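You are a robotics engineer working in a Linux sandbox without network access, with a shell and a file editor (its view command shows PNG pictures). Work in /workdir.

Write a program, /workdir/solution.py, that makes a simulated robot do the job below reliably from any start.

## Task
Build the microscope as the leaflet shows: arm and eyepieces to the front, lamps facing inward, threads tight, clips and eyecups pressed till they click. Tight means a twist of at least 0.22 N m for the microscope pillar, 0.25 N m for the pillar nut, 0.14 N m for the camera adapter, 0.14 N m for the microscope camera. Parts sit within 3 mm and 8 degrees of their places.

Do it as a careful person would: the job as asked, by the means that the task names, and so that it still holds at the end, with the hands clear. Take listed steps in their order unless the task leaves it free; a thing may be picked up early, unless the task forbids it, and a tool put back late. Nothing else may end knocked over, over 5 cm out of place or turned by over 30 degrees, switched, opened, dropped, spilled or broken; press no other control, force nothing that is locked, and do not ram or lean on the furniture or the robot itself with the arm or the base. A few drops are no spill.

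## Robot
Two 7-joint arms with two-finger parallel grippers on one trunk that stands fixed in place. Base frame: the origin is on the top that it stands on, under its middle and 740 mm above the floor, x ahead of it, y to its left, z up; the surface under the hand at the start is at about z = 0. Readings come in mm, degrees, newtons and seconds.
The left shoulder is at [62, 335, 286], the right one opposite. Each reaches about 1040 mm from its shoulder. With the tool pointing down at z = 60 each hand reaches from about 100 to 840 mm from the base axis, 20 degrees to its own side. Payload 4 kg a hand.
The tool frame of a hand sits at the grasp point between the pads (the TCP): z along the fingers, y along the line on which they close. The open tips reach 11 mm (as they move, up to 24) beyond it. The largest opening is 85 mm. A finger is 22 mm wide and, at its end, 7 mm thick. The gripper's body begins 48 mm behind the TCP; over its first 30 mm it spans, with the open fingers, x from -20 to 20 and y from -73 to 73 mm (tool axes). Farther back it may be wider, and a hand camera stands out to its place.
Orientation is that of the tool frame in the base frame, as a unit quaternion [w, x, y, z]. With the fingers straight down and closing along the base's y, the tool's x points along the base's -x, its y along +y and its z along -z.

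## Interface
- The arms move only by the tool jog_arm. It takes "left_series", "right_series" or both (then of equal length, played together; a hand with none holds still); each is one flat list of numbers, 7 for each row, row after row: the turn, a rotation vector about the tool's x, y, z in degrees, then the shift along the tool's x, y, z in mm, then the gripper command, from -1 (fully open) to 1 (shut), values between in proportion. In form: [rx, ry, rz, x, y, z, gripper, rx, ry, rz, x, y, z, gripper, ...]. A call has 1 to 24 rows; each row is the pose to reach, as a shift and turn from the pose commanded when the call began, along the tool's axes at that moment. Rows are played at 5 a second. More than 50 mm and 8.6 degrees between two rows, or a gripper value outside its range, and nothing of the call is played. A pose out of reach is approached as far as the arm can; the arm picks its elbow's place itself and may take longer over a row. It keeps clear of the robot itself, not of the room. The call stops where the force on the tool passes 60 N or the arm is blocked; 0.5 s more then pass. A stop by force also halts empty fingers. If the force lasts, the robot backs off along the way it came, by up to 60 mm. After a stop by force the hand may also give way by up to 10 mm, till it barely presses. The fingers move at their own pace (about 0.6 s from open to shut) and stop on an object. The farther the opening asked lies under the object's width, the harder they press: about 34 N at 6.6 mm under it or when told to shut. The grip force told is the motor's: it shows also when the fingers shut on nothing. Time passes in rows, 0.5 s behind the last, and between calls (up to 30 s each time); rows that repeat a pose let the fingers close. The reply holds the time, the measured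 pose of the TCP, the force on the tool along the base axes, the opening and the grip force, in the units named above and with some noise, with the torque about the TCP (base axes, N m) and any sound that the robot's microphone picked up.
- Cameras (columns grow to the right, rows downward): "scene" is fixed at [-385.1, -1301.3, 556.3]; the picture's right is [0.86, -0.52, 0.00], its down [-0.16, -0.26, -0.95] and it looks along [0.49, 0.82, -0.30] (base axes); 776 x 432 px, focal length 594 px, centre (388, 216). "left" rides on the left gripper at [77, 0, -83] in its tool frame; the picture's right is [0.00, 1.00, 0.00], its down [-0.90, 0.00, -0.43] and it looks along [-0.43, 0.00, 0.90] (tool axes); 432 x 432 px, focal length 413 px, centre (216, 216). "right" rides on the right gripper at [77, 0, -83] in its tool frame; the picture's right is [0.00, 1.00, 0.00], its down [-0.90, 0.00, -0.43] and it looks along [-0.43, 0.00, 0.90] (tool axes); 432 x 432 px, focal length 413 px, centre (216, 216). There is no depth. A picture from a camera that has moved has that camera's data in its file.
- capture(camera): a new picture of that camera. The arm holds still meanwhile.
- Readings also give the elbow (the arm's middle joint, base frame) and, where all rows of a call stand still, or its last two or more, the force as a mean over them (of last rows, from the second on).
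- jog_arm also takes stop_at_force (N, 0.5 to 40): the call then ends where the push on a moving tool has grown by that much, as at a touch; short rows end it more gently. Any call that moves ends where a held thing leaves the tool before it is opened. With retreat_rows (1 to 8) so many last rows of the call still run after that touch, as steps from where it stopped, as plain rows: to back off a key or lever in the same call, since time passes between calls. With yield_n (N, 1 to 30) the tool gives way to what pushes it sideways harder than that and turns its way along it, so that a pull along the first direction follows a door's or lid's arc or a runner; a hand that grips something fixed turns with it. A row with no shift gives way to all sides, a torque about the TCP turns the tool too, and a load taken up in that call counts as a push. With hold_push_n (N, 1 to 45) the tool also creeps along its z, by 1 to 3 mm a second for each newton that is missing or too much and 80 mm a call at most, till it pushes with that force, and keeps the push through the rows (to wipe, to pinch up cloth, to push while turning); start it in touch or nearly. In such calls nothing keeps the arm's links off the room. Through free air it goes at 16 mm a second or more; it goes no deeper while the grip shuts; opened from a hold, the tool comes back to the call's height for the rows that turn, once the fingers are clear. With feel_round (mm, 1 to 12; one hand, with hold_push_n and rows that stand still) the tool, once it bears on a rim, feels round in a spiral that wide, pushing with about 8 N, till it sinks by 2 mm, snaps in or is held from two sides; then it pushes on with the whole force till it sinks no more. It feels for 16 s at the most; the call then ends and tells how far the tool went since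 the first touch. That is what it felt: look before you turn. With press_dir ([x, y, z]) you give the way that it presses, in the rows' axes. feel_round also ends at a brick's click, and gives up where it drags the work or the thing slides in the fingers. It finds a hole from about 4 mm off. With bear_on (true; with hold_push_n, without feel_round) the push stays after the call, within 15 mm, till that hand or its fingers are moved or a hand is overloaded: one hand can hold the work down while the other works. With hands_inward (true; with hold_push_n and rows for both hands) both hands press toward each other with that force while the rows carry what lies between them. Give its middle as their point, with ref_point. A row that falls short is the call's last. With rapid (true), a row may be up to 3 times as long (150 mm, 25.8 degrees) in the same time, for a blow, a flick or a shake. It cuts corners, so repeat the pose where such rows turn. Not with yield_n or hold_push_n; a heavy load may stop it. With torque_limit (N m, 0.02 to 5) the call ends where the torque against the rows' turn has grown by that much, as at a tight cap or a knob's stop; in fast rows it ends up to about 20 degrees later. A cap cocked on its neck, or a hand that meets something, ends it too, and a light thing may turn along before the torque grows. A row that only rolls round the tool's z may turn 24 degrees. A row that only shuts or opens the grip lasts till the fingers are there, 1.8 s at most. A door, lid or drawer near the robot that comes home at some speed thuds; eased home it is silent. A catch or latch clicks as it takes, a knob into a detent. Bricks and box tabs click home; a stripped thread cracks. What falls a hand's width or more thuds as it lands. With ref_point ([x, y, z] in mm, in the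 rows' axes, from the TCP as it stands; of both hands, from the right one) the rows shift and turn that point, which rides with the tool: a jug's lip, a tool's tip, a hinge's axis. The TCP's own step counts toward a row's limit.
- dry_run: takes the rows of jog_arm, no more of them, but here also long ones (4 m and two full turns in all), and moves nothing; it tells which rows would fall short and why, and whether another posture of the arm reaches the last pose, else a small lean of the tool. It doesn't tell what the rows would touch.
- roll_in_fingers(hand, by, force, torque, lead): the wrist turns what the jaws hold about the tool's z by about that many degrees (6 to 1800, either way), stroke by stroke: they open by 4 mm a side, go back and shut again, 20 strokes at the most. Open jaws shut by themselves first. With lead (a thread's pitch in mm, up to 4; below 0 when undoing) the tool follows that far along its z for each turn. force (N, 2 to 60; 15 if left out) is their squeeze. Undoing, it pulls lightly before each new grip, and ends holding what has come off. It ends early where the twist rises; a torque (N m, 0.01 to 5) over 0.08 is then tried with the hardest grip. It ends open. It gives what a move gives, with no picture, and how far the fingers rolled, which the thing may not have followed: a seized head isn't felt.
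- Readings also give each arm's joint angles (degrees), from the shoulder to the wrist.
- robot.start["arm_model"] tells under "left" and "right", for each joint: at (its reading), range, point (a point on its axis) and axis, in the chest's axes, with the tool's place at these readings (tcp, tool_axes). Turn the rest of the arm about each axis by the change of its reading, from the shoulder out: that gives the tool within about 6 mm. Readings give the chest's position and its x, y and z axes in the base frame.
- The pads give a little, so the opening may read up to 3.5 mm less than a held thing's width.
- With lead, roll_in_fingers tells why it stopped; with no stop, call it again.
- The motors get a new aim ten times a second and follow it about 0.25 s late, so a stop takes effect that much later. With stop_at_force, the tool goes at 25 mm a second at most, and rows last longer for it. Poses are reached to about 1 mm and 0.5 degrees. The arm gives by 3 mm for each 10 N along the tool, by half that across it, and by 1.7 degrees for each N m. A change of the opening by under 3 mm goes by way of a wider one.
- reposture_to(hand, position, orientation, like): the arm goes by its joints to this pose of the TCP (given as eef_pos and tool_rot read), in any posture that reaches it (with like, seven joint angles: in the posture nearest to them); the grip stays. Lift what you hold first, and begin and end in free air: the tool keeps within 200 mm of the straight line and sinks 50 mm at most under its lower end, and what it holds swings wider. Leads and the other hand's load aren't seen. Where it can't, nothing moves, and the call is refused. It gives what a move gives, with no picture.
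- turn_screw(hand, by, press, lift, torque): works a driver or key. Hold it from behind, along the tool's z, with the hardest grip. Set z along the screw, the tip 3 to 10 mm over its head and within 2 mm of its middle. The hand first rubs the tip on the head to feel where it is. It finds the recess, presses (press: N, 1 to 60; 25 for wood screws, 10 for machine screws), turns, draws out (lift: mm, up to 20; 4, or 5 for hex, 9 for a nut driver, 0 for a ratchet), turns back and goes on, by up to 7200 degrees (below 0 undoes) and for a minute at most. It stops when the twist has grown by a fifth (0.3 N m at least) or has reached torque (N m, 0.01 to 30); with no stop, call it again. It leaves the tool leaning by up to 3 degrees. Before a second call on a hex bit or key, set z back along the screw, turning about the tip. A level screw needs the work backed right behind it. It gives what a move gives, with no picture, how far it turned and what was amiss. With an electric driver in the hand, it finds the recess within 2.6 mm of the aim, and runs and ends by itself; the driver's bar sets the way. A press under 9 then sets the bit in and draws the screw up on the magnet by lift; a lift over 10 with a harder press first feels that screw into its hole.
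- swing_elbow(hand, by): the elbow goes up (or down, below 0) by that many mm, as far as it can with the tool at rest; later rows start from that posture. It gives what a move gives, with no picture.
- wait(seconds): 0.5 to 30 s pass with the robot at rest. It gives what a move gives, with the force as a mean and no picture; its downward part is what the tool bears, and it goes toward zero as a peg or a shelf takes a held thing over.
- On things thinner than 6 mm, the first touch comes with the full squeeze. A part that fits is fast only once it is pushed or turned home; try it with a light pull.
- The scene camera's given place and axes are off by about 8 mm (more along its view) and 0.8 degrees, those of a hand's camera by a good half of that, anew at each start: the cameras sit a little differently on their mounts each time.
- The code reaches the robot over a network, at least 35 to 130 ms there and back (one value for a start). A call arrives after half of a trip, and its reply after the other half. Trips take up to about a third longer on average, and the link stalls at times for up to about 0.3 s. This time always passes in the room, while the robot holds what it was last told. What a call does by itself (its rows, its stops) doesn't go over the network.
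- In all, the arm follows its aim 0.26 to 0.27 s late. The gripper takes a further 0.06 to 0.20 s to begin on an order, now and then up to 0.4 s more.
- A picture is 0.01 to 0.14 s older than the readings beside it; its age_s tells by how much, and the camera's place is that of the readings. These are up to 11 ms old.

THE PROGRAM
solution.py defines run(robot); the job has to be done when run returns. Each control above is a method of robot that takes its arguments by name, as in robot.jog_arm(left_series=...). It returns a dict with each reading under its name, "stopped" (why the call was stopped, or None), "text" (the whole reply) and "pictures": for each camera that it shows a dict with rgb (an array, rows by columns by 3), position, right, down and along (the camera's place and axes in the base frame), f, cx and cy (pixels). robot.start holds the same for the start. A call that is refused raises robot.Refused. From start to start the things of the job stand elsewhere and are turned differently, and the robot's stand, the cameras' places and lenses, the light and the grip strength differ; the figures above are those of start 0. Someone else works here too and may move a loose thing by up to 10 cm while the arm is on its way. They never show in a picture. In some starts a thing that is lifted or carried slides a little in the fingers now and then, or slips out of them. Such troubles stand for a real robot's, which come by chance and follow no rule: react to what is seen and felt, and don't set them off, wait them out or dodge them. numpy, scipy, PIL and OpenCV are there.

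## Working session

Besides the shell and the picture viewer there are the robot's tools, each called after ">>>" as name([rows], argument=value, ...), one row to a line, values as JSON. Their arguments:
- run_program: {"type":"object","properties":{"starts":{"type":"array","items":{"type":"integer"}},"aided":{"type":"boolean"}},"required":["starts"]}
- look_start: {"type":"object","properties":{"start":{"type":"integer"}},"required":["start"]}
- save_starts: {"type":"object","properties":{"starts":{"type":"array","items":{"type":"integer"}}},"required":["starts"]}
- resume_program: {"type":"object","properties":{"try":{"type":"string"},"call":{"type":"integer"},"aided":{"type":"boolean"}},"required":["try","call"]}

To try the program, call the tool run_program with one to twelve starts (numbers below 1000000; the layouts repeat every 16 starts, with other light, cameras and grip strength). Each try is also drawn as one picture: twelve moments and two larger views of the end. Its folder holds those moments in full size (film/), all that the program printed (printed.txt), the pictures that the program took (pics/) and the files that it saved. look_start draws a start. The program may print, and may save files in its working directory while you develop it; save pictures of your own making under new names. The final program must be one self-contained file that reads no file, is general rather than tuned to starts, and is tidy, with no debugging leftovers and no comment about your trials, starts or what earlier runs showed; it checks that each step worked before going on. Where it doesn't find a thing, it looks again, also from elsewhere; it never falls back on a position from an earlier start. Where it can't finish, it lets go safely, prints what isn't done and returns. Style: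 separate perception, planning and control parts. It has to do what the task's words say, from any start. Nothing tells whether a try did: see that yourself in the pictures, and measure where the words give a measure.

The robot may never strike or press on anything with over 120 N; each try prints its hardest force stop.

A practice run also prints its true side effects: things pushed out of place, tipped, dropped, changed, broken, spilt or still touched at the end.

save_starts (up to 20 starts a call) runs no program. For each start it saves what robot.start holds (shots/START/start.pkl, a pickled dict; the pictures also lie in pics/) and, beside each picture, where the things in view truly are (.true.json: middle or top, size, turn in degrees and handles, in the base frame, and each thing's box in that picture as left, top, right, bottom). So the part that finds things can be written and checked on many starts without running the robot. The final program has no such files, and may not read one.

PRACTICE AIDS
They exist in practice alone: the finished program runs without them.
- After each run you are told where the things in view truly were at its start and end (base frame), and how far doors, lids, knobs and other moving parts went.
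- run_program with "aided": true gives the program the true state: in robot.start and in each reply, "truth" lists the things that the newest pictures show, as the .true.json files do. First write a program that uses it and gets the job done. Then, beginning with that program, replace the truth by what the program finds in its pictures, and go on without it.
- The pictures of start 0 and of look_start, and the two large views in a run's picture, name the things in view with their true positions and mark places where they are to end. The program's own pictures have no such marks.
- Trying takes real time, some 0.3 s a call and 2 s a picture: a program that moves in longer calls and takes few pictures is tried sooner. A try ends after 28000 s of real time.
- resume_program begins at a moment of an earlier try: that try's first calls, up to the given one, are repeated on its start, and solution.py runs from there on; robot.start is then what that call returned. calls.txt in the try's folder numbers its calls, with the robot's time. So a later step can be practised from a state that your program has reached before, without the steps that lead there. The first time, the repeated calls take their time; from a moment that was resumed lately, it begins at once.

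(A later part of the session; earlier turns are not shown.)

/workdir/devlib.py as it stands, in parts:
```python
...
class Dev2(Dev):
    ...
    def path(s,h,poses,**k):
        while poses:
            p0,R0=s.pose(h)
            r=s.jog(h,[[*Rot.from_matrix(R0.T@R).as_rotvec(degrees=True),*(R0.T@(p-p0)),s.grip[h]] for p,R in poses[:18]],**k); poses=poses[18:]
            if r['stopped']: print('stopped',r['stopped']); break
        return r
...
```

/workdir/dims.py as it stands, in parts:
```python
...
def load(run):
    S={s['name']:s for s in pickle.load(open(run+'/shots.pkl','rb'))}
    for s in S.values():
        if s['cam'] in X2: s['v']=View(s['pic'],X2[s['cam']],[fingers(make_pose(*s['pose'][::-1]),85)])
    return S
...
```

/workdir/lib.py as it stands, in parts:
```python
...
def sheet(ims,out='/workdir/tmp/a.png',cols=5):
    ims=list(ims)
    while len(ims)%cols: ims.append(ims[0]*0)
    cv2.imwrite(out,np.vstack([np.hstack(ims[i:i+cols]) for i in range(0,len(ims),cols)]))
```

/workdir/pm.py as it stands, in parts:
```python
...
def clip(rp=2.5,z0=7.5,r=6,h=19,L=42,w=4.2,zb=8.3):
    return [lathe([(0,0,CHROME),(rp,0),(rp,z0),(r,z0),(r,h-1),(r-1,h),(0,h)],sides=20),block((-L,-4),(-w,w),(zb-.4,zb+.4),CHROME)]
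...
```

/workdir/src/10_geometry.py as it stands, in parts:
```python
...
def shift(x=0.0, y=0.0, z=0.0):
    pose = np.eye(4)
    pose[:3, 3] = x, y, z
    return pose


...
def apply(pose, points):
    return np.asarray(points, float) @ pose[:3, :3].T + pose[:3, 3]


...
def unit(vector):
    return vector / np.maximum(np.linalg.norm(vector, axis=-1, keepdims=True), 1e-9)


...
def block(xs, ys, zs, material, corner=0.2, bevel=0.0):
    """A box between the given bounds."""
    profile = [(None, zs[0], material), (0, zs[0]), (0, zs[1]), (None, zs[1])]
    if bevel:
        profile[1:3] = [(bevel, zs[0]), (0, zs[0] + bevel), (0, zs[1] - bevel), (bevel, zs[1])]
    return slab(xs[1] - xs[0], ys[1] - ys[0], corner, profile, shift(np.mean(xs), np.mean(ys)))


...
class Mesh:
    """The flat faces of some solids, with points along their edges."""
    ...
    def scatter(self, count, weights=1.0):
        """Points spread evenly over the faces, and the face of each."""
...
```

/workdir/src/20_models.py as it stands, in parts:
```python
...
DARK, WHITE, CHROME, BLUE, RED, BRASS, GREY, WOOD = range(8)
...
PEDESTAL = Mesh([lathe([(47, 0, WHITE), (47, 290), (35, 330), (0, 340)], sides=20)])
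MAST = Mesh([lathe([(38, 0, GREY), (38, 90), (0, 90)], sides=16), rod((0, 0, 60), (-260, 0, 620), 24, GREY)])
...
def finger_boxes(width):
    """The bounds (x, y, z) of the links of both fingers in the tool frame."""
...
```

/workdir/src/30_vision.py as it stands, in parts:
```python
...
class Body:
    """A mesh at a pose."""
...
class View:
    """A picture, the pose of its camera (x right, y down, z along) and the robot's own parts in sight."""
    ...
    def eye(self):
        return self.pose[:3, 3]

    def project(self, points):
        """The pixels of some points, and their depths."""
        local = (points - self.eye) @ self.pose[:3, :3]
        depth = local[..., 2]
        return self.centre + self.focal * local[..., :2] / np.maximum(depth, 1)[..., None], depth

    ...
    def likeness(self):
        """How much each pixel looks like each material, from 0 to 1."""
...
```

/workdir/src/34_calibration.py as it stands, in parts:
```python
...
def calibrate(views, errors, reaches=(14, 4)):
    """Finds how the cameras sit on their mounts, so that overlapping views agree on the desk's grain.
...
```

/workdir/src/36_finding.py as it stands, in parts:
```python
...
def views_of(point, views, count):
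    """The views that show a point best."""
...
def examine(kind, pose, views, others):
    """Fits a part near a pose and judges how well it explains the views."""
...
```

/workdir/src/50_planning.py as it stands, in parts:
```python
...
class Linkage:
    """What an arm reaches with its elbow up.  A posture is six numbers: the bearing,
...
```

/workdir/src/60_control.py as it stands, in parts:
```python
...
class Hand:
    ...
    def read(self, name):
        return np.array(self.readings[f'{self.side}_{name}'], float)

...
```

>>> run_program(starts=[17,18,19,20,22,23,24,26,27,28,30,31])

```text
start 17: the program ran to its end; ended at 113 s after 80 calls; force stops 0; side effects: none; picture: runs/028_start17/film.png
truly, at the start (base frame, mm): microscope base middle [288.0, -266.0, 21.0], turned -90.0 degrees; stage disc middle [124.0, 14.0, 16.0], turned -106.0 degrees; side lamp middle [363.0, 8.0, 45.0], turned -90.0 degrees; side lamp middle [433.0, 8.0, 45.0], turned -90.0 degrees; riser sleeve middle [446.0, -258.0, 52.0], turned 17.0 degrees; focus arm middle [391.0, -113.0, 30.0], turned -90.0 degrees; viewing head middle [338.0, -441.0, 40.0], turned 94.0 degrees; relay lens middle [228.0, -439.0, 13.0], turned 138.0 degrees; eyepiece middle [116.0, -439.0, 26.0], turned -63.0 degrees; eyepiece middle [209.0, -490.0, 26.0], turned -127.0 degrees; stage clip middle [107.0, -52.0, 17.0], turned -106.0 degrees; stage clip middle [95.0, -93.0, 17.0], turned -106.0 degrees; microscope pillar middle [518.0, -4.0, 106.0], turned 166.0 degrees; pillar nut middle [520.0, 63.0, 10.0], turned 172.0 degrees; camera adapter middle [266.0, -597.0, 22.0], turned -114.0 degrees; microscope camera middle [434.0, -508.0, 23.0], turned 15.0 degrees
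truly, at the end (base frame, mm): microscope base middle [288.0, -266.0, 21.0], turned -90.0 degrees; stage disc middle [124.0, 14.0, 16.0], turned -106.0 degrees; side lamp middle [363.0, 8.0, 45.0], turned -90.0 degrees; side lamp middle [433.0, 8.0, 45.0], turned -90.0 degrees; riser sleeve middle [446.0, -258.0, 52.0], turned 17.0 degrees; focus arm middle [391.0, -113.0, 30.0], turned -90.0 degrees; zoom body middle [102.0, -230.0, 50.0], turned -138.0 degrees; viewing head middle [338.0, -441.0, 40.0], turned 94.0 degrees; relay lens middle [228.0, -439.0, 13.0], turned 138.0 degrees; eyepiece middle [116.0, -439.0, 26.0], turned -63.0 degrees; eyepiece middle [209.0, -490.0, 26.0], turned -127.0 degrees; stage clip middle [107.0, -52.0, 17.0], turned -106.0 degrees; stage clip middle [95.0, -93.0, 17.0], turned -106.0 degrees; microscope pillar middle [518.0, -4.0, 106.0], turned 166.0 degrees; pillar nut middle [520.0, 63.0, 10.0], turned 172.0 degrees; camera adapter middle [266.0, -597.0, 22.0], turned -114.0 degrees
right [-79.6  11.9   1.   83.8  -0.3  84.2   0.3] 10.1
left [-24.    1.9  11.9  91.8  -0.4  86.4   0.6] 17.4
grip left 32.4 0.1
travel left None [1.9 0.4] 65 [ 74.  18.  45.  85.   8.  66. -54.] []
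grip right 33.4 0.0
travel right None [1.6 0.4] 97 [-44. -16. -37. 109. -16.  70.  21.] []
travel right None [1.3 0.2] 130 [-33. -25. -23. 114. -10.  85.   2.] []
t 113.0

start 18: the program ran to its end; ended at 114 s after 78 calls; force stops 0; side effects: none; picture: runs/028_start18/film.png
truly, at the start (base frame, mm): microscope base middle [341.0, -9.0, 21.0], turned -89.0 degrees; stage disc middle [265.0, 267.0, 16.0], turned -95.0 degrees; side lamp middle [435.0, 263.0, 45.0], turned -92.0 degrees; side lamp middle [505.0, 261.0, 45.0], turned -92.0 degrees; riser sleeve middle [484.0, -243.0, 52.0], turned 107.0 degrees; focus arm middle [397.0, 151.0, 30.0], turned -90.0 degrees; pillar collar middle [340.0, 253.0, 10.0], turned -94.0 degrees; viewing head middle [342.0, -187.0, 40.0], turned 97.0 degrees; eyepiece middle [145.0, -172.0, 26.0], turned -83.0 degrees; eyepiece middle [245.0, -193.0, 26.0], turned -76.0 degrees; stage clip middle [261.0, 199.0, 17.0], turned -95.0 degrees; stage clip middle [257.0, 157.0, 17.0], turned -95.0 degrees; microscope pillar middle [631.0, 204.0, 106.0], turned -118.0 degrees; camera adapter middle [326.0, -341.0, 22.0], turned -179.0 degrees; microscope camera middle [411.0, -361.0, 23.0], turned -109.0 degrees; eyecup middle [228.0, -306.0, 9.0], turned -98.0 degrees
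truly, at the end (base frame, mm): microscope base middle [341.0, -9.0, 21.0], turned -89.0 degrees; stage disc middle [265.0, 267.0, 16.0], turned -95.0 degrees; side lamp middle [435.0, 263.0, 45.0], turned -92.0 degrees; side lamp middle [505.0, 261.0, 45.0], turned -92.0 degrees; riser sleeve middle [484.0, -243.0, 52.0], turned 107.0 degrees; focus arm middle [397.0, 151.0, 30.0], turned -90.0 degrees; pillar collar middle [340.0, 253.0, 10.0], turned -94.0 degrees; viewing head middle [342.0, -187.0, 40.0], turned 97.0 degrees; eyepiece middle [145.0, -172.0, 26.0], turned -83.0 degrees; eyepiece middle [245.0, -193.0, 26.0], turned -76.0 degrees; stage clip middle [261.0, 199.0, 17.0], turned -95.0 degrees; stage clip middle [257.0, 157.0, 17.0], turned -95.0 degrees; microscope pillar middle [631.0, 204.0, 106.0], turned -118.0 degrees; camera adapter middle [326.0, -341.0, 22.0], turned -179.0 degrees; microscope camera middle [411.0, -361.0, 23.0], turned -109.0 degrees; eyecup middle [228.0, -306.0, 9.0], turned -98.0 degrees
right [-81.3  12.1  -1.5  83.7   0.4  84.3  -0.1] 10.9
left [-25.7   2.   10.   91.7  -0.4  86.4   0.9] 18.7
grip left 27.4 0.0
grip right 27.1 0.2
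travel right None [1.4 0.1] 99 [-44. -17. -38. 108. -15.  70.  20.] []
travel right None [1.3 0.2] 130 [-33. -25. -23. 115. -10.  85.   3.] []
t 114.3

start 19: the program ran to its end; ended at 112 s after 81 calls; force stops 0; side effects: none; picture: runs/028_start19/film.png
truly, at the start (base frame, mm): microscope base middle [338.0, -516.0, 21.0], turned -90.0 degrees; stage disc middle [206.0, -179.0, 16.0], turned -98.0 degrees; side lamp middle [333.0, -199.0, 45.0], turned -91.0 degrees; side lamp middle [403.0, -200.0, 45.0], turned -91.0 degrees; riser sleeve middle [490.0, -551.0, 52.0], turned -101.0 degrees; focus arm middle [408.0, -355.0, 30.0], turned -89.0 degrees; pillar collar middle [517.0, -145.0, 10.0], turned -68.0 degrees; zoom body middle [109.0, -516.0, 50.0], turned 64.0 degrees; viewing head middle [96.0, -764.0, 40.0], turned -37.0 degrees; relay lens middle [202.0, -518.0, 13.0], turned 69.0 degrees; eyepiece middle [189.0, -593.0, 26.0], turned -74.0 degrees; eyepiece middle [195.0, -735.0, 26.0], turned -103.0 degrees; stage clip middle [199.0, -247.0, 17.0], turned -98.0 degrees; stage clip middle [193.0, -289.0, 17.0], turned -98.0 degrees; microscope pillar middle [579.0, -401.0, 106.0], turned 158.0 degrees; pillar nut middle [205.0, -383.0, 10.0], turned 96.0 degrees
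truly, at the end (base frame, mm): microscope base middle [338.0, -516.0, 21.0], turned -90.0 degrees; stage disc middle [206.0, -179.0, 16.0], turned -98.0 degrees; side lamp middle [333.0, -199.0, 45.0], turned -91.0 degrees; side lamp middle [403.0, -200.0, 45.0], turned -91.0 degrees; riser sleeve middle [490.0, -551.0, 52.0], turned -101.0 degrees; focus arm middle [408.0, -355.0, 30.0], turned -89.0 degrees; pillar collar middle [517.0, -145.0, 10.0], turned -68.0 degrees; zoom body middle [109.0, -516.0, 50.0], turned 64.0 degrees; viewing head middle [96.0, -764.0, 40.0], turned -37.0 degrees; relay lens middle [202.0, -518.0, 13.0], turned 69.0 degrees; eyepiece middle [189.0, -593.0, 26.0], turned -74.0 degrees; eyepiece middle [195.0, -735.0, 26.0], turned -103.0 degrees; stage clip middle [199.0, -247.0, 17.0], turned -98.0 degrees; stage clip middle [193.0, -289.0, 17.0], turned -98.0 degrees; microscope pillar middle [579.0, -401.0, 106.0], turned 158.0 degrees; pillar nut middle [205.0, -383.0, 10.0], turned 96.0 degrees
right [-79.1  11.9   1.6  83.8  -0.5  84.2   0.9] 8.3
left [-29.4   2.2   6.3  91.5  -0.4  86.4   1. ] 15.9
grip left 18.4 0.0
travel left None [1.9 0.2] 70 [-20. -23. -14. 116.  -5.  84.  -8.] []
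grip right 17.4 0.1
travel right None [2.  0.1] 99 [-44. -17. -37. 108. -15.  70.  20.] []
travel right None [1.  0.2] 131 [-33. -25. -23. 115. -10.  85.   3.] []
t 112.2

start 20: the program ran to its end; ended at 113 s after 80 calls; force stops 0; side effects: none; picture: runs/028_start20/film.png
truly, at the start (base frame, mm): microscope base middle [324.0, -408.0, 21.0], turned -93.0 degrees; stage disc middle [288.0, -58.0, 16.0], turned -82.0 degrees; side lamp middle [540.0, -213.0, 45.0], turned -109.0 degrees; side lamp middle [606.0, -236.0, 45.0], turned -109.0 degrees; riser sleeve middle [584.0, -128.0, 52.0], turned 99.0 degrees; focus arm middle [397.0, -249.0, 30.0], turned -90.0 degrees; pillar collar middle [541.0, -23.0, 10.0], turned -147.0 degrees; zoom body middle [107.0, -725.0, 50.0], turned 32.0 degrees; viewing head middle [338.0, -576.0, 40.0], turned -88.0 degrees; relay lens middle [100.0, -432.0, 13.0], turned 108.0 degrees; eyepiece middle [252.0, -560.0, 26.0], turned -86.0 degrees; eyepiece middle [261.0, -668.0, 26.0], turned -100.0 degrees; stage clip middle [300.0, -125.0, 17.0], turned -82.0 degrees; stage clip middle [305.0, -166.0, 17.0], turned -82.0 degrees; microscope pillar middle [473.0, -500.0, 106.0], turned 8.0 degrees; pillar nut middle [237.0, -261.0, 10.0], turned 163.0 degrees
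truly, at the end (base frame, mm): microscope base middle [324.0, -408.0, 21.0], turned -93.0 degrees; stage disc middle [288.0, -58.0, 16.0], turned -82.0 degrees; side lamp middle [540.0, -213.0, 45.0], turned -109.0 degrees; side lamp middle [606.0, -236.0, 45.0], turned -109.0 degrees; riser sleeve middle [584.0, -128.0, 52.0], turned 99.0 degrees; focus arm middle [397.0, -249.0, 30.0], turned -90.0 degrees; pillar collar middle [541.0, -23.0, 10.0], turned -147.0 degrees; zoom body middle [107.0, -725.0, 50.0], turned 32.0 degrees; viewing head middle [338.0, -576.0, 40.0], turned -88.0 degrees; relay lens middle [100.0, -432.0, 13.0], turned 108.0 degrees; eyepiece middle [252.0, -560.0, 26.0], turned -86.0 degrees; eyepiece middle [261.0, -668.0, 26.0], turned -100.0 degrees; stage clip middle [300.0, -125.0, 17.0], turned -82.0 degrees; stage clip middle [305.0, -166.0, 17.0], turned -82.0 degrees; microscope pillar middle [473.0, -500.0, 106.0], turned 8.0 degrees; pillar nut middle [237.0, -261.0, 10.0], turned 163.0 degrees
right [-78.8  11.8   1.8  84.   -0.4  84.1   0.4] 8.6
left [-29.    2.    6.8  91.8  -0.5  86.2   0.9] 16.2
grip left 18.3 0.0
travel left None [1.7 0.2] 75 [-20. -23. -14. 116.  -5.  84.  -8.] []
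grip right 18.7 0.1
travel right None [1.  0.2] 102 [-46. -17. -39. 108. -16.  71.  21.] []
travel right None [2.4 0.4] 137 [-34. -26. -24. 115. -10.  85.   4.] []
t 113.0

start 22: the program ran to its end; ended at 115 s after 79 calls; force stops 0; side effects: none; picture: runs/028_start22/film.png
truly, at the start (base frame, mm): microscope base middle [363.0, -16.0, 21.0], turned -91.0 degrees; stage disc middle [214.0, 316.0, 16.0], turned -71.0 degrees; side lamp middle [469.0, 264.0, 45.0], turned -92.0 degrees; side lamp middle [539.0, 261.0, 45.0], turned -92.0 degrees; riser sleeve middle [268.0, 143.0, 52.0], turned 59.0 degrees; focus arm middle [393.0, 146.0, 30.0], turned -93.0 degrees; pillar collar middle [118.0, 48.0, 10.0], turned -37.0 degrees; zoom body middle [144.0, -42.0, 50.0], turned 143.0 degrees; viewing head middle [381.0, -181.0, 40.0], turned -91.0 degrees; relay lens middle [135.0, -178.0, 13.0], turned -97.0 degrees; eyepiece middle [281.0, -179.0, 26.0], turned -117.0 degrees; eyepiece middle [237.0, -336.0, 26.0], turned -71.0 degrees; stage clip middle [238.0, 252.0, 17.0], turned -71.0 degrees; microscope pillar middle [520.0, 165.0, 106.0], turned 62.0 degrees; pillar nut middle [345.0, 242.0, 10.0], turned -114.0 degrees; camera adapter middle [471.0, -172.0, 22.0], turned 21.0 degrees
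truly, at the end (base frame, mm): microscope base middle [363.0, -16.0, 21.0], turned -91.0 degrees; stage disc middle [214.0, 316.0, 16.0], turned -71.0 degrees; side lamp middle [469.0, 264.0, 45.0], turned -92.0 degrees; side lamp middle [539.0, 261.0, 45.0], turned -92.0 degrees; riser sleeve middle [268.0, 143.0, 52.0], turned 59.0 degrees; focus arm middle [393.0, 146.0, 30.0], turned -93.0 degrees; pillar collar middle [118.0, 48.0, 10.0], turned -37.0 degrees; zoom body middle [144.0, -42.0, 50.0], turned 143.0 degrees; viewing head middle [381.0, -181.0, 40.0], turned -91.0 degrees; relay lens middle [135.0, -178.0, 13.0], turned -97.0 degrees; eyepiece middle [281.0, -179.0, 26.0], turned -117.0 degrees; eyepiece middle [237.0, -336.0, 26.0], turned -71.0 degrees; stage clip middle [238.0, 252.0, 17.0], turned -71.0 degrees; microscope pillar middle [520.0, 165.0, 106.0], turned 62.0 degrees; pillar nut middle [345.0, 242.0, 10.0], turned -114.0 degrees; camera adapter middle [471.0, -172.0, 22.0], turned 21.0 degrees
right [-81.1  12.1  -1.   83.6   0.2  84.5   0.2] 10.7
left [-33.9   2.    1.6  91.8  -0.1  86.    0.4] 19.0
grip left 22.0 0.2
travel left None [0.8 0.1] 74 [-20. -24. -14. 115.  -5.  84.  -8.] []
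grip right 21.7 0.0
travel right None [1.  0.3] 101 [-46. -17. -39. 108. -16.  71.  21.] []
travel right None [1.7 0.5] 137 [-35. -26. -24. 115. -11.  85.   4.] []
t 115.2

start 23: the program ran to its end; ended at 119 s after 80 calls; force stops 0; side effects: none; picture: runs/028_start23/film.png
truly, at the start (base frame, mm): microscope base middle [288.0, -416.0, 21.0], turned -90.0 degrees; side lamp middle [363.0, -142.0, 45.0], turned -90.0 degrees; side lamp middle [433.0, -142.0, 45.0], turned -90.0 degrees; riser sleeve middle [433.0, -472.0, 52.0], turned -81.0 degrees; focus arm middle [355.0, -252.0, 30.0], turned -88.0 degrees; pillar collar middle [547.0, -88.0, 10.0], turned -93.0 degrees; zoom body middle [377.0, -774.0, 50.0], turned -39.0 degrees; viewing head middle [300.0, -575.0, 40.0], turned -85.0 degrees; relay lens middle [422.0, -685.0, 13.0], turned -124.0 degrees; eyepiece middle [183.0, -542.0, 26.0], turned -114.0 degrees; eyepiece middle [188.0, -652.0, 26.0], turned -61.0 degrees; stage clip middle [177.0, -232.0, 5.0], turned 68.0 degrees; microscope pillar middle [447.0, -362.0, 106.0], turned -82.0 degrees; pillar nut middle [522.0, -168.0, 10.0], turned -157.0 degrees; camera adapter middle [35.0, -480.0, 22.0], turned -13.0 degrees; microscope camera middle [194.0, -751.0, 23.0], turned -102.0 degrees
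truly, at the end (base frame, mm): microscope base middle [288.0, -416.0, 21.0], turned -90.0 degrees; side lamp middle [363.0, -142.0, 45.0], turned -90.0 degrees; side lamp middle [433.0, -142.0, 45.0], turned -90.0 degrees; riser sleeve middle [433.0, -472.0, 52.0], turned -81.0 degrees; focus arm middle [355.0, -252.0, 30.0], turned -88.0 degrees; pillar collar middle [547.0, -88.0, 10.0], turned -93.0 degrees; zoom body middle [377.0, -774.0, 50.0], turned -39.0 degrees; viewing head middle [300.0, -575.0, 40.0], turned -85.0 degrees; eyepiece middle [183.0, -542.0, 26.0], turned -114.0 degrees; eyepiece middle [188.0, -652.0, 26.0], turned -61.0 degrees; stage clip middle [177.0, -232.0, 5.0], turned 68.0 degrees; microscope pillar middle [447.0, -362.0, 106.0], turned -82.0 degrees; pillar nut middle [522.0, -168.0, 10.0], turned -157.0 degrees; camera adapter middle [35.0, -480.0, 22.0], turned -13.0 degrees; microscope camera middle [194.0, -751.0, 23.0], turned -102.0 degrees; eyecup middle [262.0, -697.0, 9.0], turned -100.0 degrees
right [-79.9  11.9   0.2  83.9   0.1  84.1   0. ] 10.2
left [-29.1   2.    6.4  91.8  -0.3  86.2   0.6] 18.1
grip left 19.0 0.0
travel left None [1.4 0.4] 71 [-20. -24. -14. 115.  -5.  84.  -8.] []
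grip right 18.9 0.0
travel right None [2.3 0.1] 109 [-47. -17. -39. 108. -16.  71.  21.] []
travel right None [2.8 0.2] 139 [-36. -26. -24. 115. -10.  85.   5.] []
t 118.8

start 24: the program ran to its end; ended at 114 s after 80 calls; force stops 0; side effects: none; picture: runs/028_start24/film.png
truly, at the start (base frame, mm): microscope base middle [279.0, -564.0, 21.0], turned -96.0 degrees; stage disc middle [207.0, -212.0, 16.0], turned -94.0 degrees; side lamp middle [479.0, -368.0, 45.0], turned -89.0 degrees; side lamp middle [549.0, -366.0, 45.0], turned -89.0 degrees; riser sleeve middle [439.0, -653.0, 52.0], turned 78.0 degrees; focus arm middle [347.0, -399.0, 30.0], turned -90.0 degrees; pillar collar middle [546.0, -240.0, 10.0], turned 174.0 degrees; zoom body middle [27.0, -634.0, 50.0], turned 24.0 degrees; viewing head middle [329.0, -734.0, 40.0], turned 2.0 degrees; relay lens middle [205.0, -880.0, 13.0], turned 71.0 degrees; eyepiece middle [243.0, -770.0, 26.0], turned -77.0 degrees; eyepiece middle [274.0, -901.0, 26.0], turned -54.0 degrees; stage clip middle [189.0, -265.0, 9.0], turned -150.0 degrees; stage clip middle [202.0, -322.0, 17.0], turned -94.0 degrees; microscope pillar middle [448.0, -535.0, 106.0], turned -93.0 degrees; pillar nut middle [22.0, -504.0, 10.0], turned -154.0 degrees
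truly, at the end (base frame, mm): microscope base middle [279.0, -564.0, 21.0], turned -96.0 degrees; stage disc middle [207.0, -212.0, 16.0], turned -94.0 degrees; side lamp middle [479.0, -368.0, 45.0], turned -89.0 degrees; side lamp middle [549.0, -366.0, 45.0], turned -89.0 degrees; riser sleeve middle [439.0, -653.0, 52.0], turned 78.0 degrees; focus arm middle [347.0, -399.0, 30.0], turned -90.0 degrees; pillar collar middle [546.0, -240.0, 10.0], turned 174.0 degrees; zoom body middle [27.0, -634.0, 50.0], turned 24.0 degrees; viewing head middle [329.0, -734.0, 40.0], turned 2.0 degrees; relay lens middle [205.0, -880.0, 13.0], turned 71.0 degrees; eyepiece middle [243.0, -770.0, 26.0], turned -77.0 degrees; eyepiece middle [274.0, -901.0, 26.0], turned -54.0 degrees; stage clip middle [189.0, -265.0, 9.0], turned -150.0 degrees; stage clip middle [202.0, -322.0, 17.0], turned -94.0 degrees; microscope pillar middle [448.0, -535.0, 106.0], turned -93.0 degrees; pillar nut middle [22.0, -504.0, 10.0], turned -154.0 degrees
right [-79.   11.9   1.6  84.   -0.4  84.1   0.6] 10.7
left [-27.6   2.    8.1  91.8  -0.5  86.2   0.9] 17.9
grip left 29.1 0.1
grip right 26.4 0.1
travel right None [1.5 0.2] 101 [-45. -16. -38. 108. -15.  70.  20.] []
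travel right None [2.7 0.3] 135 [-34. -26. -24. 115. -10.  85.   3.] []
t 114.4

start 26: the program ran to its end; ended at 113 s after 81 calls; force stops 0; side effects: none; picture: runs/028_start26/film.png
truly, at the start (base frame, mm): microscope base middle [311.0, -415.0, 21.0], turned -93.0 degrees; stage disc middle [234.0, -108.0, 16.0], turned -64.0 degrees; side lamp middle [406.0, -133.0, 13.0], turned 121.0 degrees; side lamp middle [463.0, -101.0, 45.0], turned -63.0 degrees; riser sleeve middle [472.0, -381.0, 52.0], turned -1.0 degrees; focus arm middle [418.0, -251.0, 30.0], turned -90.0 degrees; pillar collar middle [558.0, -288.0, 10.0], turned 50.0 degrees; zoom body middle [483.0, -666.0, 50.0], turned 100.0 degrees; viewing head middle [355.0, -576.0, 40.0], turned -89.0 degrees; relay lens middle [258.0, -628.0, 13.0], turned 166.0 degrees; eyepiece middle [220.0, -553.0, 26.0], turned -72.0 degrees; eyepiece middle [183.0, -692.0, 26.0], turned -61.0 degrees; stage clip middle [265.0, -168.0, 17.0], turned -64.0 degrees; stage clip middle [283.0, -206.0, 17.0], turned -64.0 degrees; microscope pillar middle [469.0, -502.0, 106.0], turned -59.0 degrees; pillar nut middle [566.0, -135.0, 10.0], turned -135.0 degrees
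truly, at the end (base frame, mm): microscope base middle [311.0, -415.0, 21.0], turned -93.0 degrees; stage disc middle [234.0, -108.0, 16.0], turned -64.0 degrees; side lamp middle [406.0, -133.0, 13.0], turned 121.0 degrees; side lamp middle [463.0, -101.0, 45.0], turned -63.0 degrees; riser sleeve middle [472.0, -381.0, 52.0], turned -1.0 degrees; focus arm middle [418.0, -251.0, 30.0], turned -90.0 degrees; pillar collar middle [558.0, -288.0, 10.0], turned 50.0 degrees; zoom body middle [483.0, -666.0, 50.0], turned 100.0 degrees; viewing head middle [355.0, -576.0, 40.0], turned -89.0 degrees; relay lens middle [258.0, -628.0, 13.0], turned 166.0 degrees; eyepiece middle [220.0, -553.0, 26.0], turned -72.0 degrees; eyepiece middle [183.0, -692.0, 26.0], turned -61.0 degrees; stage clip middle [265.0, -168.0, 17.0], turned -64.0 degrees; stage clip middle [283.0, -206.0, 17.0], turned -64.0 degrees; microscope pillar middle [469.0, -502.0, 106.0], turned -59.0 degrees; pillar nut middle [566.0, -135.0, 10.0], turned -135.0 degrees
right [-80.8  12.3  -0.9  83.6   0.3  84.4  -0.1] 8.1
left [-27.6   2.1   8.2  91.8  -0.5  86.2   0.8] 15.7
grip left 28.1 0.0
grip right 25.5 0.0
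travel right None [2.6 0.1] 100 [-46. -16. -39. 108. -16.  70.  21.] []
travel right None [1.4 0.5] 137 [-35. -26. -24. 115. -11.  85.   4.] []
t 112.9

start 27: the program ran to its end; ended at 119 s after 81 calls; force stops 0; side effects: none; picture: runs/028_start27/film.png
truly, at the start (base frame, mm): microscope base middle [338.0, -16.0, 21.0], turned -90.0 degrees; side lamp middle [450.0, 262.0, 45.0], turned -91.0 degrees; side lamp middle [520.0, 261.0, 45.0], turned -91.0 degrees; riser sleeve middle [585.0, 152.0, 52.0], turned -143.0 degrees; focus arm middle [430.0, 144.0, 30.0], turned -89.0 degrees; pillar collar middle [135.0, -83.0, 10.0], turned 34.0 degrees; viewing head middle [382.0, -176.0, 40.0], turned -90.0 degrees; relay lens middle [332.0, -361.0, 13.0], turned -167.0 degrees; eyepiece middle [222.0, -148.0, 26.0], turned -114.0 degrees; eyepiece middle [233.0, -316.0, 26.0], turned -77.0 degrees; stage clip middle [165.0, 126.0, 17.0], turned -78.0 degrees; microscope pillar middle [485.0, -209.0, 106.0], turned -33.0 degrees; pillar nut middle [369.0, 351.0, 10.0], turned -138.0 degrees; camera adapter middle [453.0, -342.0, 22.0], turned -110.0 degrees; microscope camera middle [175.0, -215.0, 23.0], turned 163.0 degrees; eyecup middle [322.0, -264.0, 9.0], turned -110.0 degrees
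truly, at the end (base frame, mm): microscope base middle [338.0, -16.0, 21.0], turned -90.0 degrees; side lamp middle [450.0, 262.0, 45.0], turned -91.0 degrees; riser sleeve middle [585.0, 152.0, 52.0], turned -143.0 degrees; focus arm middle [430.0, 144.0, 30.0], turned -89.0 degrees; pillar collar middle [135.0, -83.0, 10.0], turned 34.0 degrees; viewing head middle [382.0, -176.0, 40.0], turned -90.0 degrees; eyepiece middle [222.0, -148.0, 26.0], turned -114.0 degrees; eyepiece middle [233.0, -316.0, 26.0], turned -77.0 degrees; stage clip middle [165.0, 126.0, 17.0], turned -78.0 degrees; microscope pillar middle [485.0, -209.0, 106.0], turned -33.0 degrees; pillar nut middle [369.0, 351.0, 10.0], turned -138.0 degrees; camera adapter middle [453.0, -342.0, 22.0], turned -110.0 degrees; microscope camera middle [175.0, -215.0, 23.0], turned 163.0 degrees; eyecup middle [322.0, -264.0, 9.0], turned -110.0 degrees; eyecup middle [417.0, -281.0, 9.0], turned -89.0 degrees; pink customer phone middle [388.0, 635.0, 77.0], turned -90.0 degrees
right [-81.4  12.   -1.5  83.8   0.3  84.2   0.1] 11.3
left [-27.4   2.1   8.1  91.6  -0.2  86.4   0.4] 19.2
grip left 29.6 0.0
grip right 28.2 0.2
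travel right None [1.3 0.5] 101 [-46. -17. -39. 108. -16.  71.  21.] []
travel right None [0.5 0.1] 141 [-36. -26. -24. 115. -10.  85.   4.] []
t 118.9

start 28: the program ran to its end; ended at 116 s after 80 calls; force stops 0; side effects: none; picture: runs/028_start28/film.png
truly, at the start (base frame, mm): microscope base middle [319.0, -21.0, 21.0], turned -90.0 degrees; stage disc middle [205.0, 230.0, 16.0], turned -79.0 degrees; side lamp middle [401.0, 261.0, 45.0], turned -88.0 degrees; side lamp middle [413.0, 300.0, 13.0], turned -134.0 degrees; riser sleeve middle [468.0, -116.0, 52.0], turned -150.0 degrees; focus arm middle [386.0, 140.0, 30.0], turned -95.0 degrees; pillar collar middle [325.0, 265.0, 10.0], turned 157.0 degrees; zoom body middle [98.0, -162.0, 50.0], turned -105.0 degrees; viewing head middle [381.0, -175.0, 40.0], turned -89.0 degrees; eyepiece middle [204.0, -206.0, 26.0], turned -59.0 degrees; eyepiece middle [261.0, -274.0, 26.0], turned -177.0 degrees; stage clip middle [219.0, 164.0, 17.0], turned -79.0 degrees; microscope pillar middle [463.0, 40.0, 106.0], turned -87.0 degrees; pillar nut middle [618.0, 271.0, 10.0], turned 129.0 degrees; camera adapter middle [471.0, -224.0, 22.0], turned 49.0 degrees; microscope camera middle [370.0, -352.0, 23.0], turned -88.0 degrees
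truly, at the end (base frame, mm): microscope base middle [319.0, -21.0, 21.0], turned -90.0 degrees; riser sleeve middle [468.0, -116.0, 52.0], turned -150.0 degrees; focus arm middle [386.0, 140.0, 30.0], turned -95.0 degrees; viewing head middle [381.0, -175.0, 40.0], turned -89.0 degrees; eyepiece middle [204.0, -206.0, 26.0], turned -59.0 degrees; eyepiece middle [261.0, -274.0, 26.0], turned -177.0 degrees; microscope pillar middle [463.0, 40.0, 106.0], turned -87.0 degrees; camera adapter middle [471.0, -224.0, 22.0], turned 49.0 degrees; microscope camera middle [370.0, -352.0, 23.0], turned -88.0 degrees; eyecup middle [282.0, -168.0, 9.0], turned -90.0 degrees; eyecup middle [355.0, -273.0, 9.0], turned -73.0 degrees; blue staff t-shirt middle [209.0, -698.0, 42.0]
right [-83.6  12.2  -4.5  83.5   1.   84.4  -0.7] 10.6
left [-29.8   2.2   5.8  91.6  -0.3  86.3   0.6] 18.2
grip left 20.6 0.2
travel left None [2.2 0.4] 74 [-20. -24. -14. 116.  -5.  84.  -8.] []
grip right 21.3 0.0
travel right None [1.5 0.5] 119 [-49. -19. -40. 109. -18.  71.  24.] []
travel right None [0.6 0.3] 163 [-42. -27. -27. 114. -12.  87.   8.] []
t 116.3

start 30: the program ran to its end; ended at 119 s after 79 calls; force stops 0; side effects: none; picture: runs/028_start30/film.png
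truly, at the start (base frame, mm): microscope base middle [288.0, -316.0, 21.0], turned -90.0 degrees; stage disc middle [108.0, 6.0, 16.0], turned -96.0 degrees; side lamp middle [389.0, -1.0, 45.0], turned -99.0 degrees; riser sleeve middle [433.0, -398.0, 52.0], turned 86.0 degrees; focus arm middle [364.0, -157.0, 30.0], turned -90.0 degrees; pillar collar middle [473.0, -44.0, 10.0], turned -156.0 degrees; zoom body middle [127.0, -425.0, 50.0], turned 111.0 degrees; viewing head middle [379.0, -497.0, 40.0], turned -178.0 degrees; relay lens middle [258.0, -626.0, 13.0], turned 13.0 degrees; eyepiece middle [168.0, -511.0, 26.0], turned -102.0 degrees; eyepiece middle [261.0, -520.0, 26.0], turned -60.0 degrees; stage clip middle [151.0, -57.0, 5.0], turned 158.0 degrees; stage clip middle [98.0, -104.0, 17.0], turned -96.0 degrees; microscope pillar middle [511.0, -164.0, 106.0], turned 34.0 degrees; camera adapter middle [-7.0, -477.0, 22.0], turned 14.0 degrees; microscope camera middle [419.0, -600.0, 23.0], turned -86.0 degrees
truly, at the end (base frame, mm): microscope base middle [288.0, -316.0, 21.0], turned -90.0 degrees; stage disc middle [108.0, 6.0, 16.0], turned -96.0 degrees; side lamp middle [389.0, -1.0, 45.0], turned -99.0 degrees; riser sleeve middle [433.0, -398.0, 52.0], turned 86.0 degrees; focus arm middle [364.0, -157.0, 30.0], turned -90.0 degrees; pillar collar middle [473.0, -44.0, 10.0], turned -156.0 degrees; zoom body middle [127.0, -425.0, 50.0], turned 111.0 degrees; viewing head middle [379.0, -497.0, 40.0], turned -178.0 degrees; relay lens middle [258.0, -626.0, 13.0], turned 13.0 degrees; eyepiece middle [168.0, -511.0, 26.0], turned -102.0 degrees; eyepiece middle [261.0, -520.0, 26.0], turned -60.0 degrees; stage clip middle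 [151.0, -57.0, 5.0], turned 158.0 degrees; stage clip middle [98.0, -104.0, 17.0], turned -96.0 degrees; microscope pillar middle [511.0, -164.0, 106.0], turned 34.0 degrees; pillar nut middle [109.0, -248.0, 10.0], turned -88.0 degrees; camera adapter middle [-7.0, -477.0, 22.0], turned 14.0 degrees
right [-80.5  12.   -0.5  83.9   0.2  84.2   0. ] 10.8
left [-27.4   2.1   8.3  91.7  -0.4  86.3   1. ] 18.6
grip left 17.6 0.2
travel left None [3.8 0.3] 69 [ 75.  18.  45.  85.   8.  66. -54.] []
grip right 17.9 0.0
travel right None [3.1 0.3] 73 [-52.  15. -51.  90. -10.  66.  58.] []
travel right None [3.2 0.2] 84 [-38. -16. -34. 109. -13.  69.  17.] []
travel right None [4.3 0.4] 73 [-15. -23. -14. 114.  -5.  84.  -8.] []
t 119.2

start 31: the program ran to its end; ended at 123 s after 84 calls; force stops 0; side effects: none; picture: runs/028_start31/film.png
truly, at the start (base frame, mm): microscope base middle [350.0, -15.0, 21.0], turned -92.0 degrees; stage disc middle [257.0, 237.0, 16.0], turned -88.0 degrees; side lamp middle [359.0, 301.0, 45.0], turned -81.0 degrees; side lamp middle [428.0, 312.0, 45.0], turned -81.0 degrees; riser sleeve middle [520.0, 150.0, 52.0], turned -75.0 degrees; focus arm middle [397.0, 150.0, 30.0], turned -91.0 degrees; pillar collar middle [567.0, 277.0, 10.0], turned 166.0 degrees; zoom body middle [94.0, -164.0, 50.0], turned -65.0 degrees; viewing head middle [337.0, -183.0, 40.0], turned -107.0 degrees; relay lens middle [274.0, -292.0, 13.0], turned -70.0 degrees; eyepiece middle [239.0, -153.0, 26.0], turned -67.0 degrees; eyepiece middle [204.0, -305.0, 26.0], turned -166.0 degrees; stage clip middle [262.0, 169.0, 17.0], turned -88.0 degrees; stage clip middle [264.0, 127.0, 17.0], turned -88.0 degrees; microscope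 pillar middle [177.0, -67.0, 106.0], turned -115.0 degrees; pillar nut middle [125.0, 212.0, 10.0], turned -89.0 degrees
truly, at the end (base frame, mm): microscope base middle [350.0, -15.0, 21.0], turned -92.0 degrees; side lamp middle [359.0, 301.0, 45.0], turned -81.0 degrees; side lamp middle [428.0, 312.0, 45.0], turned -81.0 degrees; riser sleeve middle [520.0, 150.0, 52.0], turned -75.0 degrees; focus arm middle [397.0, 150.0, 30.0], turned -91.0 degrees; viewing head middle [337.0, -183.0, 40.0], turned -107.0 degrees; relay lens middle [274.0, -292.0, 13.0], turned -70.0 degrees; eyepiece middle [239.0, -153.0, 26.0], turned -67.0 degrees; eyepiece middle [204.0, -305.0, 26.0], turned -166.0 degrees; microscope pillar middle [177.0, -67.0, 106.0], turned -115.0 degrees; camera adapter middle [371.0, -348.0, 22.0], turned 163.0 degrees; microscope camera middle [254.0, -392.0, 23.0], turned 96.0 degrees; eyecup middle [328.0, -277.0, 9.0], turned -81.0 degrees; eyecup middle [416.0, -280.0, 9.0], turned -77.0 degrees; blue staff t-shirt middle [209.0, -698.0, 42.0]; pink customer phone middle [388.0, 635.0, 77.0], turned -90.0 degrees
right [-83.6  12.3  -4.4  83.5   0.9  84.4  -0.6] 10.8
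left [-29.3   2.2   6.2  91.5  -0.3  86.4   0.6] 18.9
grip left 17.6 0.0
travel left None [1.5 0.3] 67 [-20. -23. -14. 116.  -5.  84.  -7.] []
grip right 17.2 0.1
travel right None [1.6 0.6] 88 [-41. -16. -36. 108. -14.  70.  19.] []
travel right None [2.  0.6] 114 [-27. -25. -21. 115.  -8.  85.  -2.] []
t 122.6
```

```bash
cd /workdir
cat > dev.py <<'E'
exec(open('/workdir/lib.py').read())
import json,os
RUNS=sorted([os.path.basename(p) for p in glob.glob('/workdir/runs/02[78]_start*')],key=lambda r:int(r.split('start')[1])%16)
def load_survey(run):
    d=pickle.load(open(f'/workdir/runs/{run}/survey.pkl','rb')); out=[]
    for q in d['views']:
        T=q['told']; v=View(dict(rgb=q['rgb'],position=T[:3,3],right=T[:3,0],down=T[:3,1],along=T[:3,2],f=q["f"],cx=216,cy=216),q["side"])
        v.own_parts=[Body(Mesh([block(*b,DARK) for b in finger_boxes(q['width'])]),q['hand'])]; v.side=q['side']; v.d=q; out.append(v)
    return out,d['start']
NAMES={'microscope base':'base','stage disc':'disc','stage clip':'clip','side lamp':'lamp','microscope pillar':'pillar','riser sleeve':'sleeve','focus arm':'arm','pillar collar':'collar','pillar nut':'nut','zoom body':'zoom','viewing head':'head','relay lens':'relay','camera adapter':'adapter','microscope camera':'camera','eyepiece':'eyepiece','eyecup':'eyecup'}
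def truth(n):
    out=[]
    for f in glob.glob(f'/workdir/shots/{n%16}/pics/*.true.json'):
        T=json.load(open(f)); T=T['things'] if isinstance(T,dict) else T
        for t in T:
            e=(NAMES.get(t['name'],t['name']),tuple(t['centre']))
            if e not in out: out.append(e)
    return out
def calibrated(n):
    r=RUNS[n]; V,s=load_survey(r); f=f'/workdir/tmp/cal_{r}.pkl'
    if not os.path.exists(f): calibrate(V,{'left':np.eye(4),'right':np.eye(4)}); pickle.dump([v.pose for v in V],open(f,'wb'))
    for v,p in zip(V,pickle.load(open(f,'rb'))): v.pose=p
    return V,s
def fixtures(s): return [Body(PEDESTAL,shift(*Linkage(s,k).shoulder[:2])) for k in('left','right')]+[Body(MAST,np.eye(4))]
def ortho(v,c,r=70,z=0,size=260):
    g=np.linspace(r,-r,size); X,Y=np.meshgrid(g,g,indexing='ij')
    px=v.project(np.stack([X+c[0],Y+c[1],0*X+z],-1))[0].astype(np.float32)
    return (255*(cv2.remap(v.rgb[...,::-1].copy(),px[...,0],px[...,1],cv2.INTER_CUBIC)/255)**.8).astype(np.uint8)
E
cat > tmp/t.py <<'E'
exec(open('/workdir/dev.py').read())
for n in range(16): calibrated(n)
ims=[]
for n,c in [(7,(177,-232)),(8,(189,-265)),(14,(151,-57)),(10,(406,-133)),(12,(413,300))]:
    V,s=calibrated(n)
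    for v in views_of(np.array([*c,5.]),V,3): ims.append(ortho(v,c,80,5,300))
sheet([ims[3*j+i] for i in range(3) for j in range(5)])
E
python3 tmp/t.py | awk 'NR%2==0' | cut -c1-150
```

```text
1042 [-6.08  0.33  8.19  0.24 -0.35 -0.69 -3.09 -2.96 -7.15  0.08  0.12 -0.21] 0.13766451991945833 0.18546952983556184
1236 [ 3.27 -2.2  -9.18  0.04  0.24  0.19 -3.28 -0.64 10.49  0.16  0.12  0.33] 0.11239846137562148 0.2294423923501096
1332 [ 3.38 -0.71 -5.18  0.34 -0.09 -0.16 -1.24 -4.88  4.38  0.18 -0.13 -0.28] 0.11448894915571488 0.15451578621433348
1194 [-1.11 -3.43  0.72  0.45 -0.24  0.17  2.03 -3.44 -0.2   0.11  0.1   0.46] 0.1282198493665209 0.21445901223689492
1159 [ -1.31   8.   -11.19   0.35   0.33  -0.46   0.42   0.39   7.87   0.35   0.    -0.47] 0.10936514332582474 0.17288431233942317
1106 [-3.87 -0.39  6.22 -0.29 -0.1  -0.02  1.81  0.56  0.72 -0.55 -0.05 -0.14] 0.15441253727412443 0.1569547365331226
1178 [ 3.15 -3.98  3.23  0.39 -0.04 -0.06  0.74  0.19 -6.97 -0.04  0.72 -0.3 ] 0.11185751844349176 0.16100831789486364
1125 [ 4.1   0.16  8.8  -0.27 -0.47 -0.22  2.44  3.93  9.17 -0.17  0.46 -0.03] 0.11875868702417024 0.18720951042556883
1234 [ 3.01  2.37  1.67  0.18  0.21 -0.18  6.05 -1.63  0.76 -0.24  0.3  -0.06] 0.12888555707045102 0.17999182551444118
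1009 [ 3.59 -0.91 -5.73  0.31  0.03  0.06  0.08  7.49 -1.24 -0.1   0.29  0.26] 0.10550100027641951 0.18708211236425767
1111 [ 1.15  1.65  8.79 -0.3  -0.02  0.3  -0.47  0.26 -7.07 -0.05 -0.47 -0.07] 0.102823139410777 0.15490815762253268
1099 [ 2.95 -0.76  2.47 -0.08 -0.18  0.13  4.22 -3.28  4.76 -0.14  0.08 -0.5 ] 0.12265682410857896 0.18409718177868367
```

View /workdir/tmp/a.png

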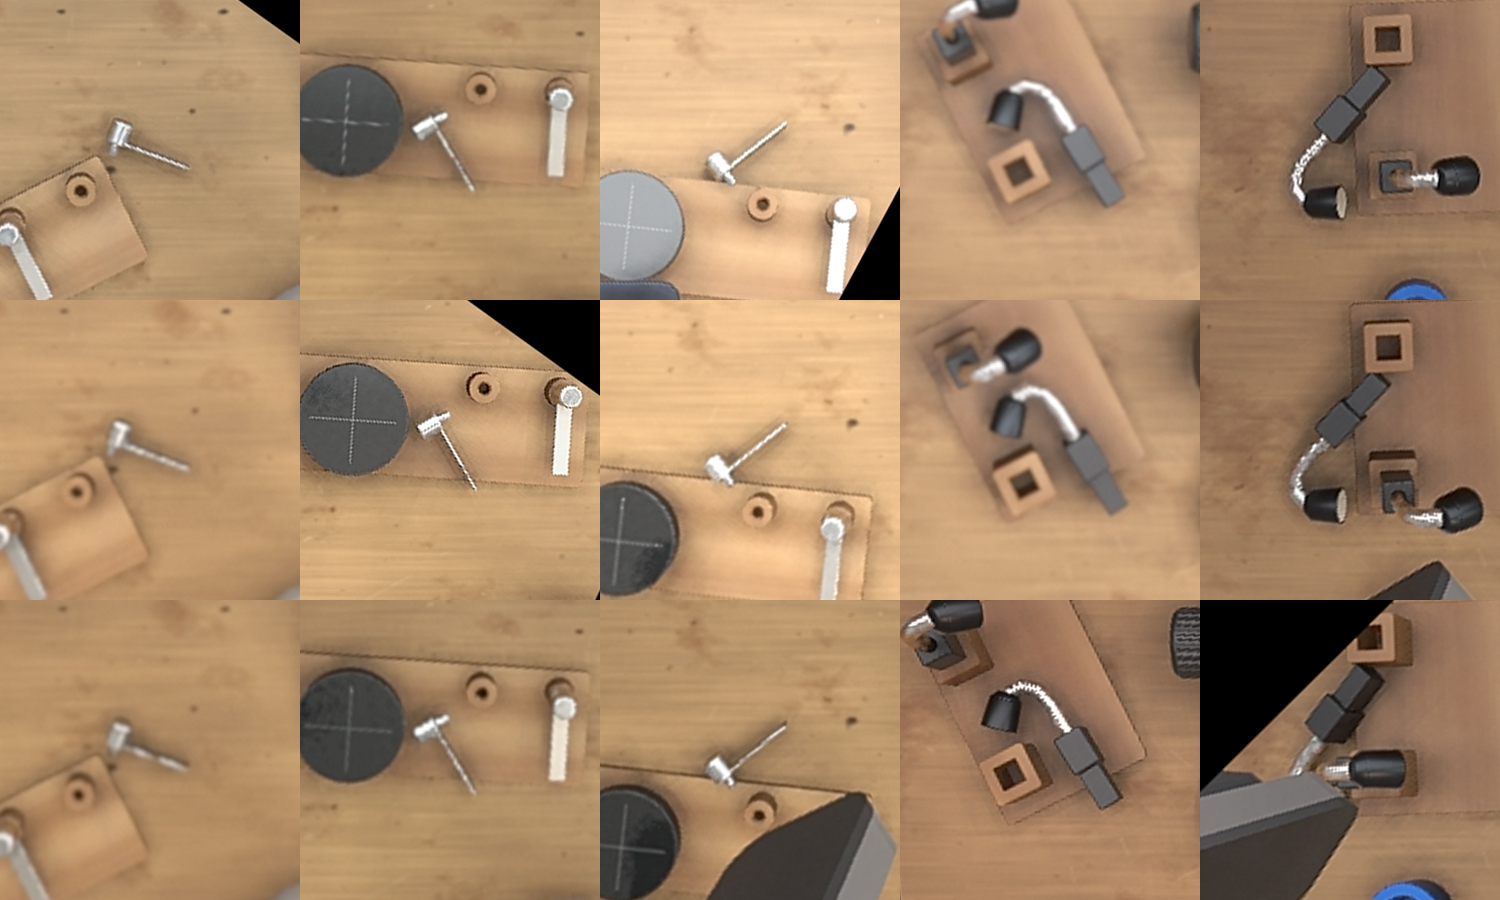

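```bash
cd /workdir && cat > tmp/t.py <<'E'
exec(open('/workdir/dev.py').read())
ims=[]
for n in range(16):
    V,s=calibrated(n)
    for k,c in truth(n):
        if k=='relay':
            p=examine('relay',shift(*c[:2]),V,[]); o=[]
            for v in views_of(p.middle,V,4)[:3]:
                pts,f=p.mesh.scatter(300); pts=apply(p.pose,pts); nr=p.mesh.normals[f]
                m=((unit(v.eye-pts)*nr).sum(1)>.3)&(p.mesh.materials[f]==BRASS)
                px=np.rint(v.project(pts[m])[0]).astype(int).clip(0,431)
                o.append(np.array([np.median(h[px[:,1],px[:,0]]) for h in v.hues]+[v.likeness[px[:,1],px[:,0],BRASS].mean()]))
            print(n,round(p.quality,2),*o); ims+= [ortho(v,c,30,15,150) for v in views_of(p.middle,V,4)[:2]]
sheet(ims,cols=10)
E
python3 tmp/t.py
```

```text
0 0.26 [-0.5   0.64  0.19  0.55] [-0.57  0.54  0.21  0.52] [-0.73  0.88  0.26  0.64]
1 0.34 [-0.02  0.09  0.11  0.12] [-0.73  0.95  0.27  0.61] [-0.26  0.48  0.18  0.55]
3 0.35 [0.12 0.13 0.13 0.13] [-0.43  0.73  0.25  0.66] [-0.73  0.77  0.27  0.63]
4 0.34 [-0.8   1.03  0.29  0.65] [-0.81  1.03  0.3   0.64] [-0.82  1.03  0.29  0.71]
5 0.21 [0.08 0.15 0.16 0.14] [0.13 0.18 0.13 0.16] [-1.58 -0.62 -0.05  0.  ]
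7 0.31 [ 0.28 -0.04  0.14  0.03] [0.06 0.18 0.12 0.2 ] [-0.72  0.71  0.26  0.64]
8 0.35 [-0.06  0.03  0.1   0.06] [-0.49  0.75  0.26  0.59] [-0.83  1.04  0.28  0.63]
9 0.46 [ 0.31 -0.04  0.13  0.15] [0.16 0.13 0.14 0.23] [-0.68  0.75  0.24  0.62]
10 0.41 [-0.13  0.19  0.16  0.42] [-0.91  1.3   0.37  0.72] [0.07 0.12 0.15 0.27]
11 0.39 [0.04 0.1  0.13 0.16] [-0.55  0.63  0.18  0.54] [-0.82  1.06  0.31  0.66]
12 0.06 [ 0.13 -0.59 -0.03  0.  ] [ 0.54 -0.51 -0.05  0.25]
13 0.48 [0.07 0.17 0.13 0.27] [-0.93  1.25  0.36  0.7 ] [-0.86  1.15  0.34  0.72]
14 0.41 [-0.23  0.18  0.13  0.43] [-0.9   1.22  0.34  0.71] [0.14 0.06 0.14 0.26]
15 0.29 [0.09 0.17 0.14 0.17] [0.04 0.15 0.09 0.18] [-0.84  1.27  0.38  0.69]
```

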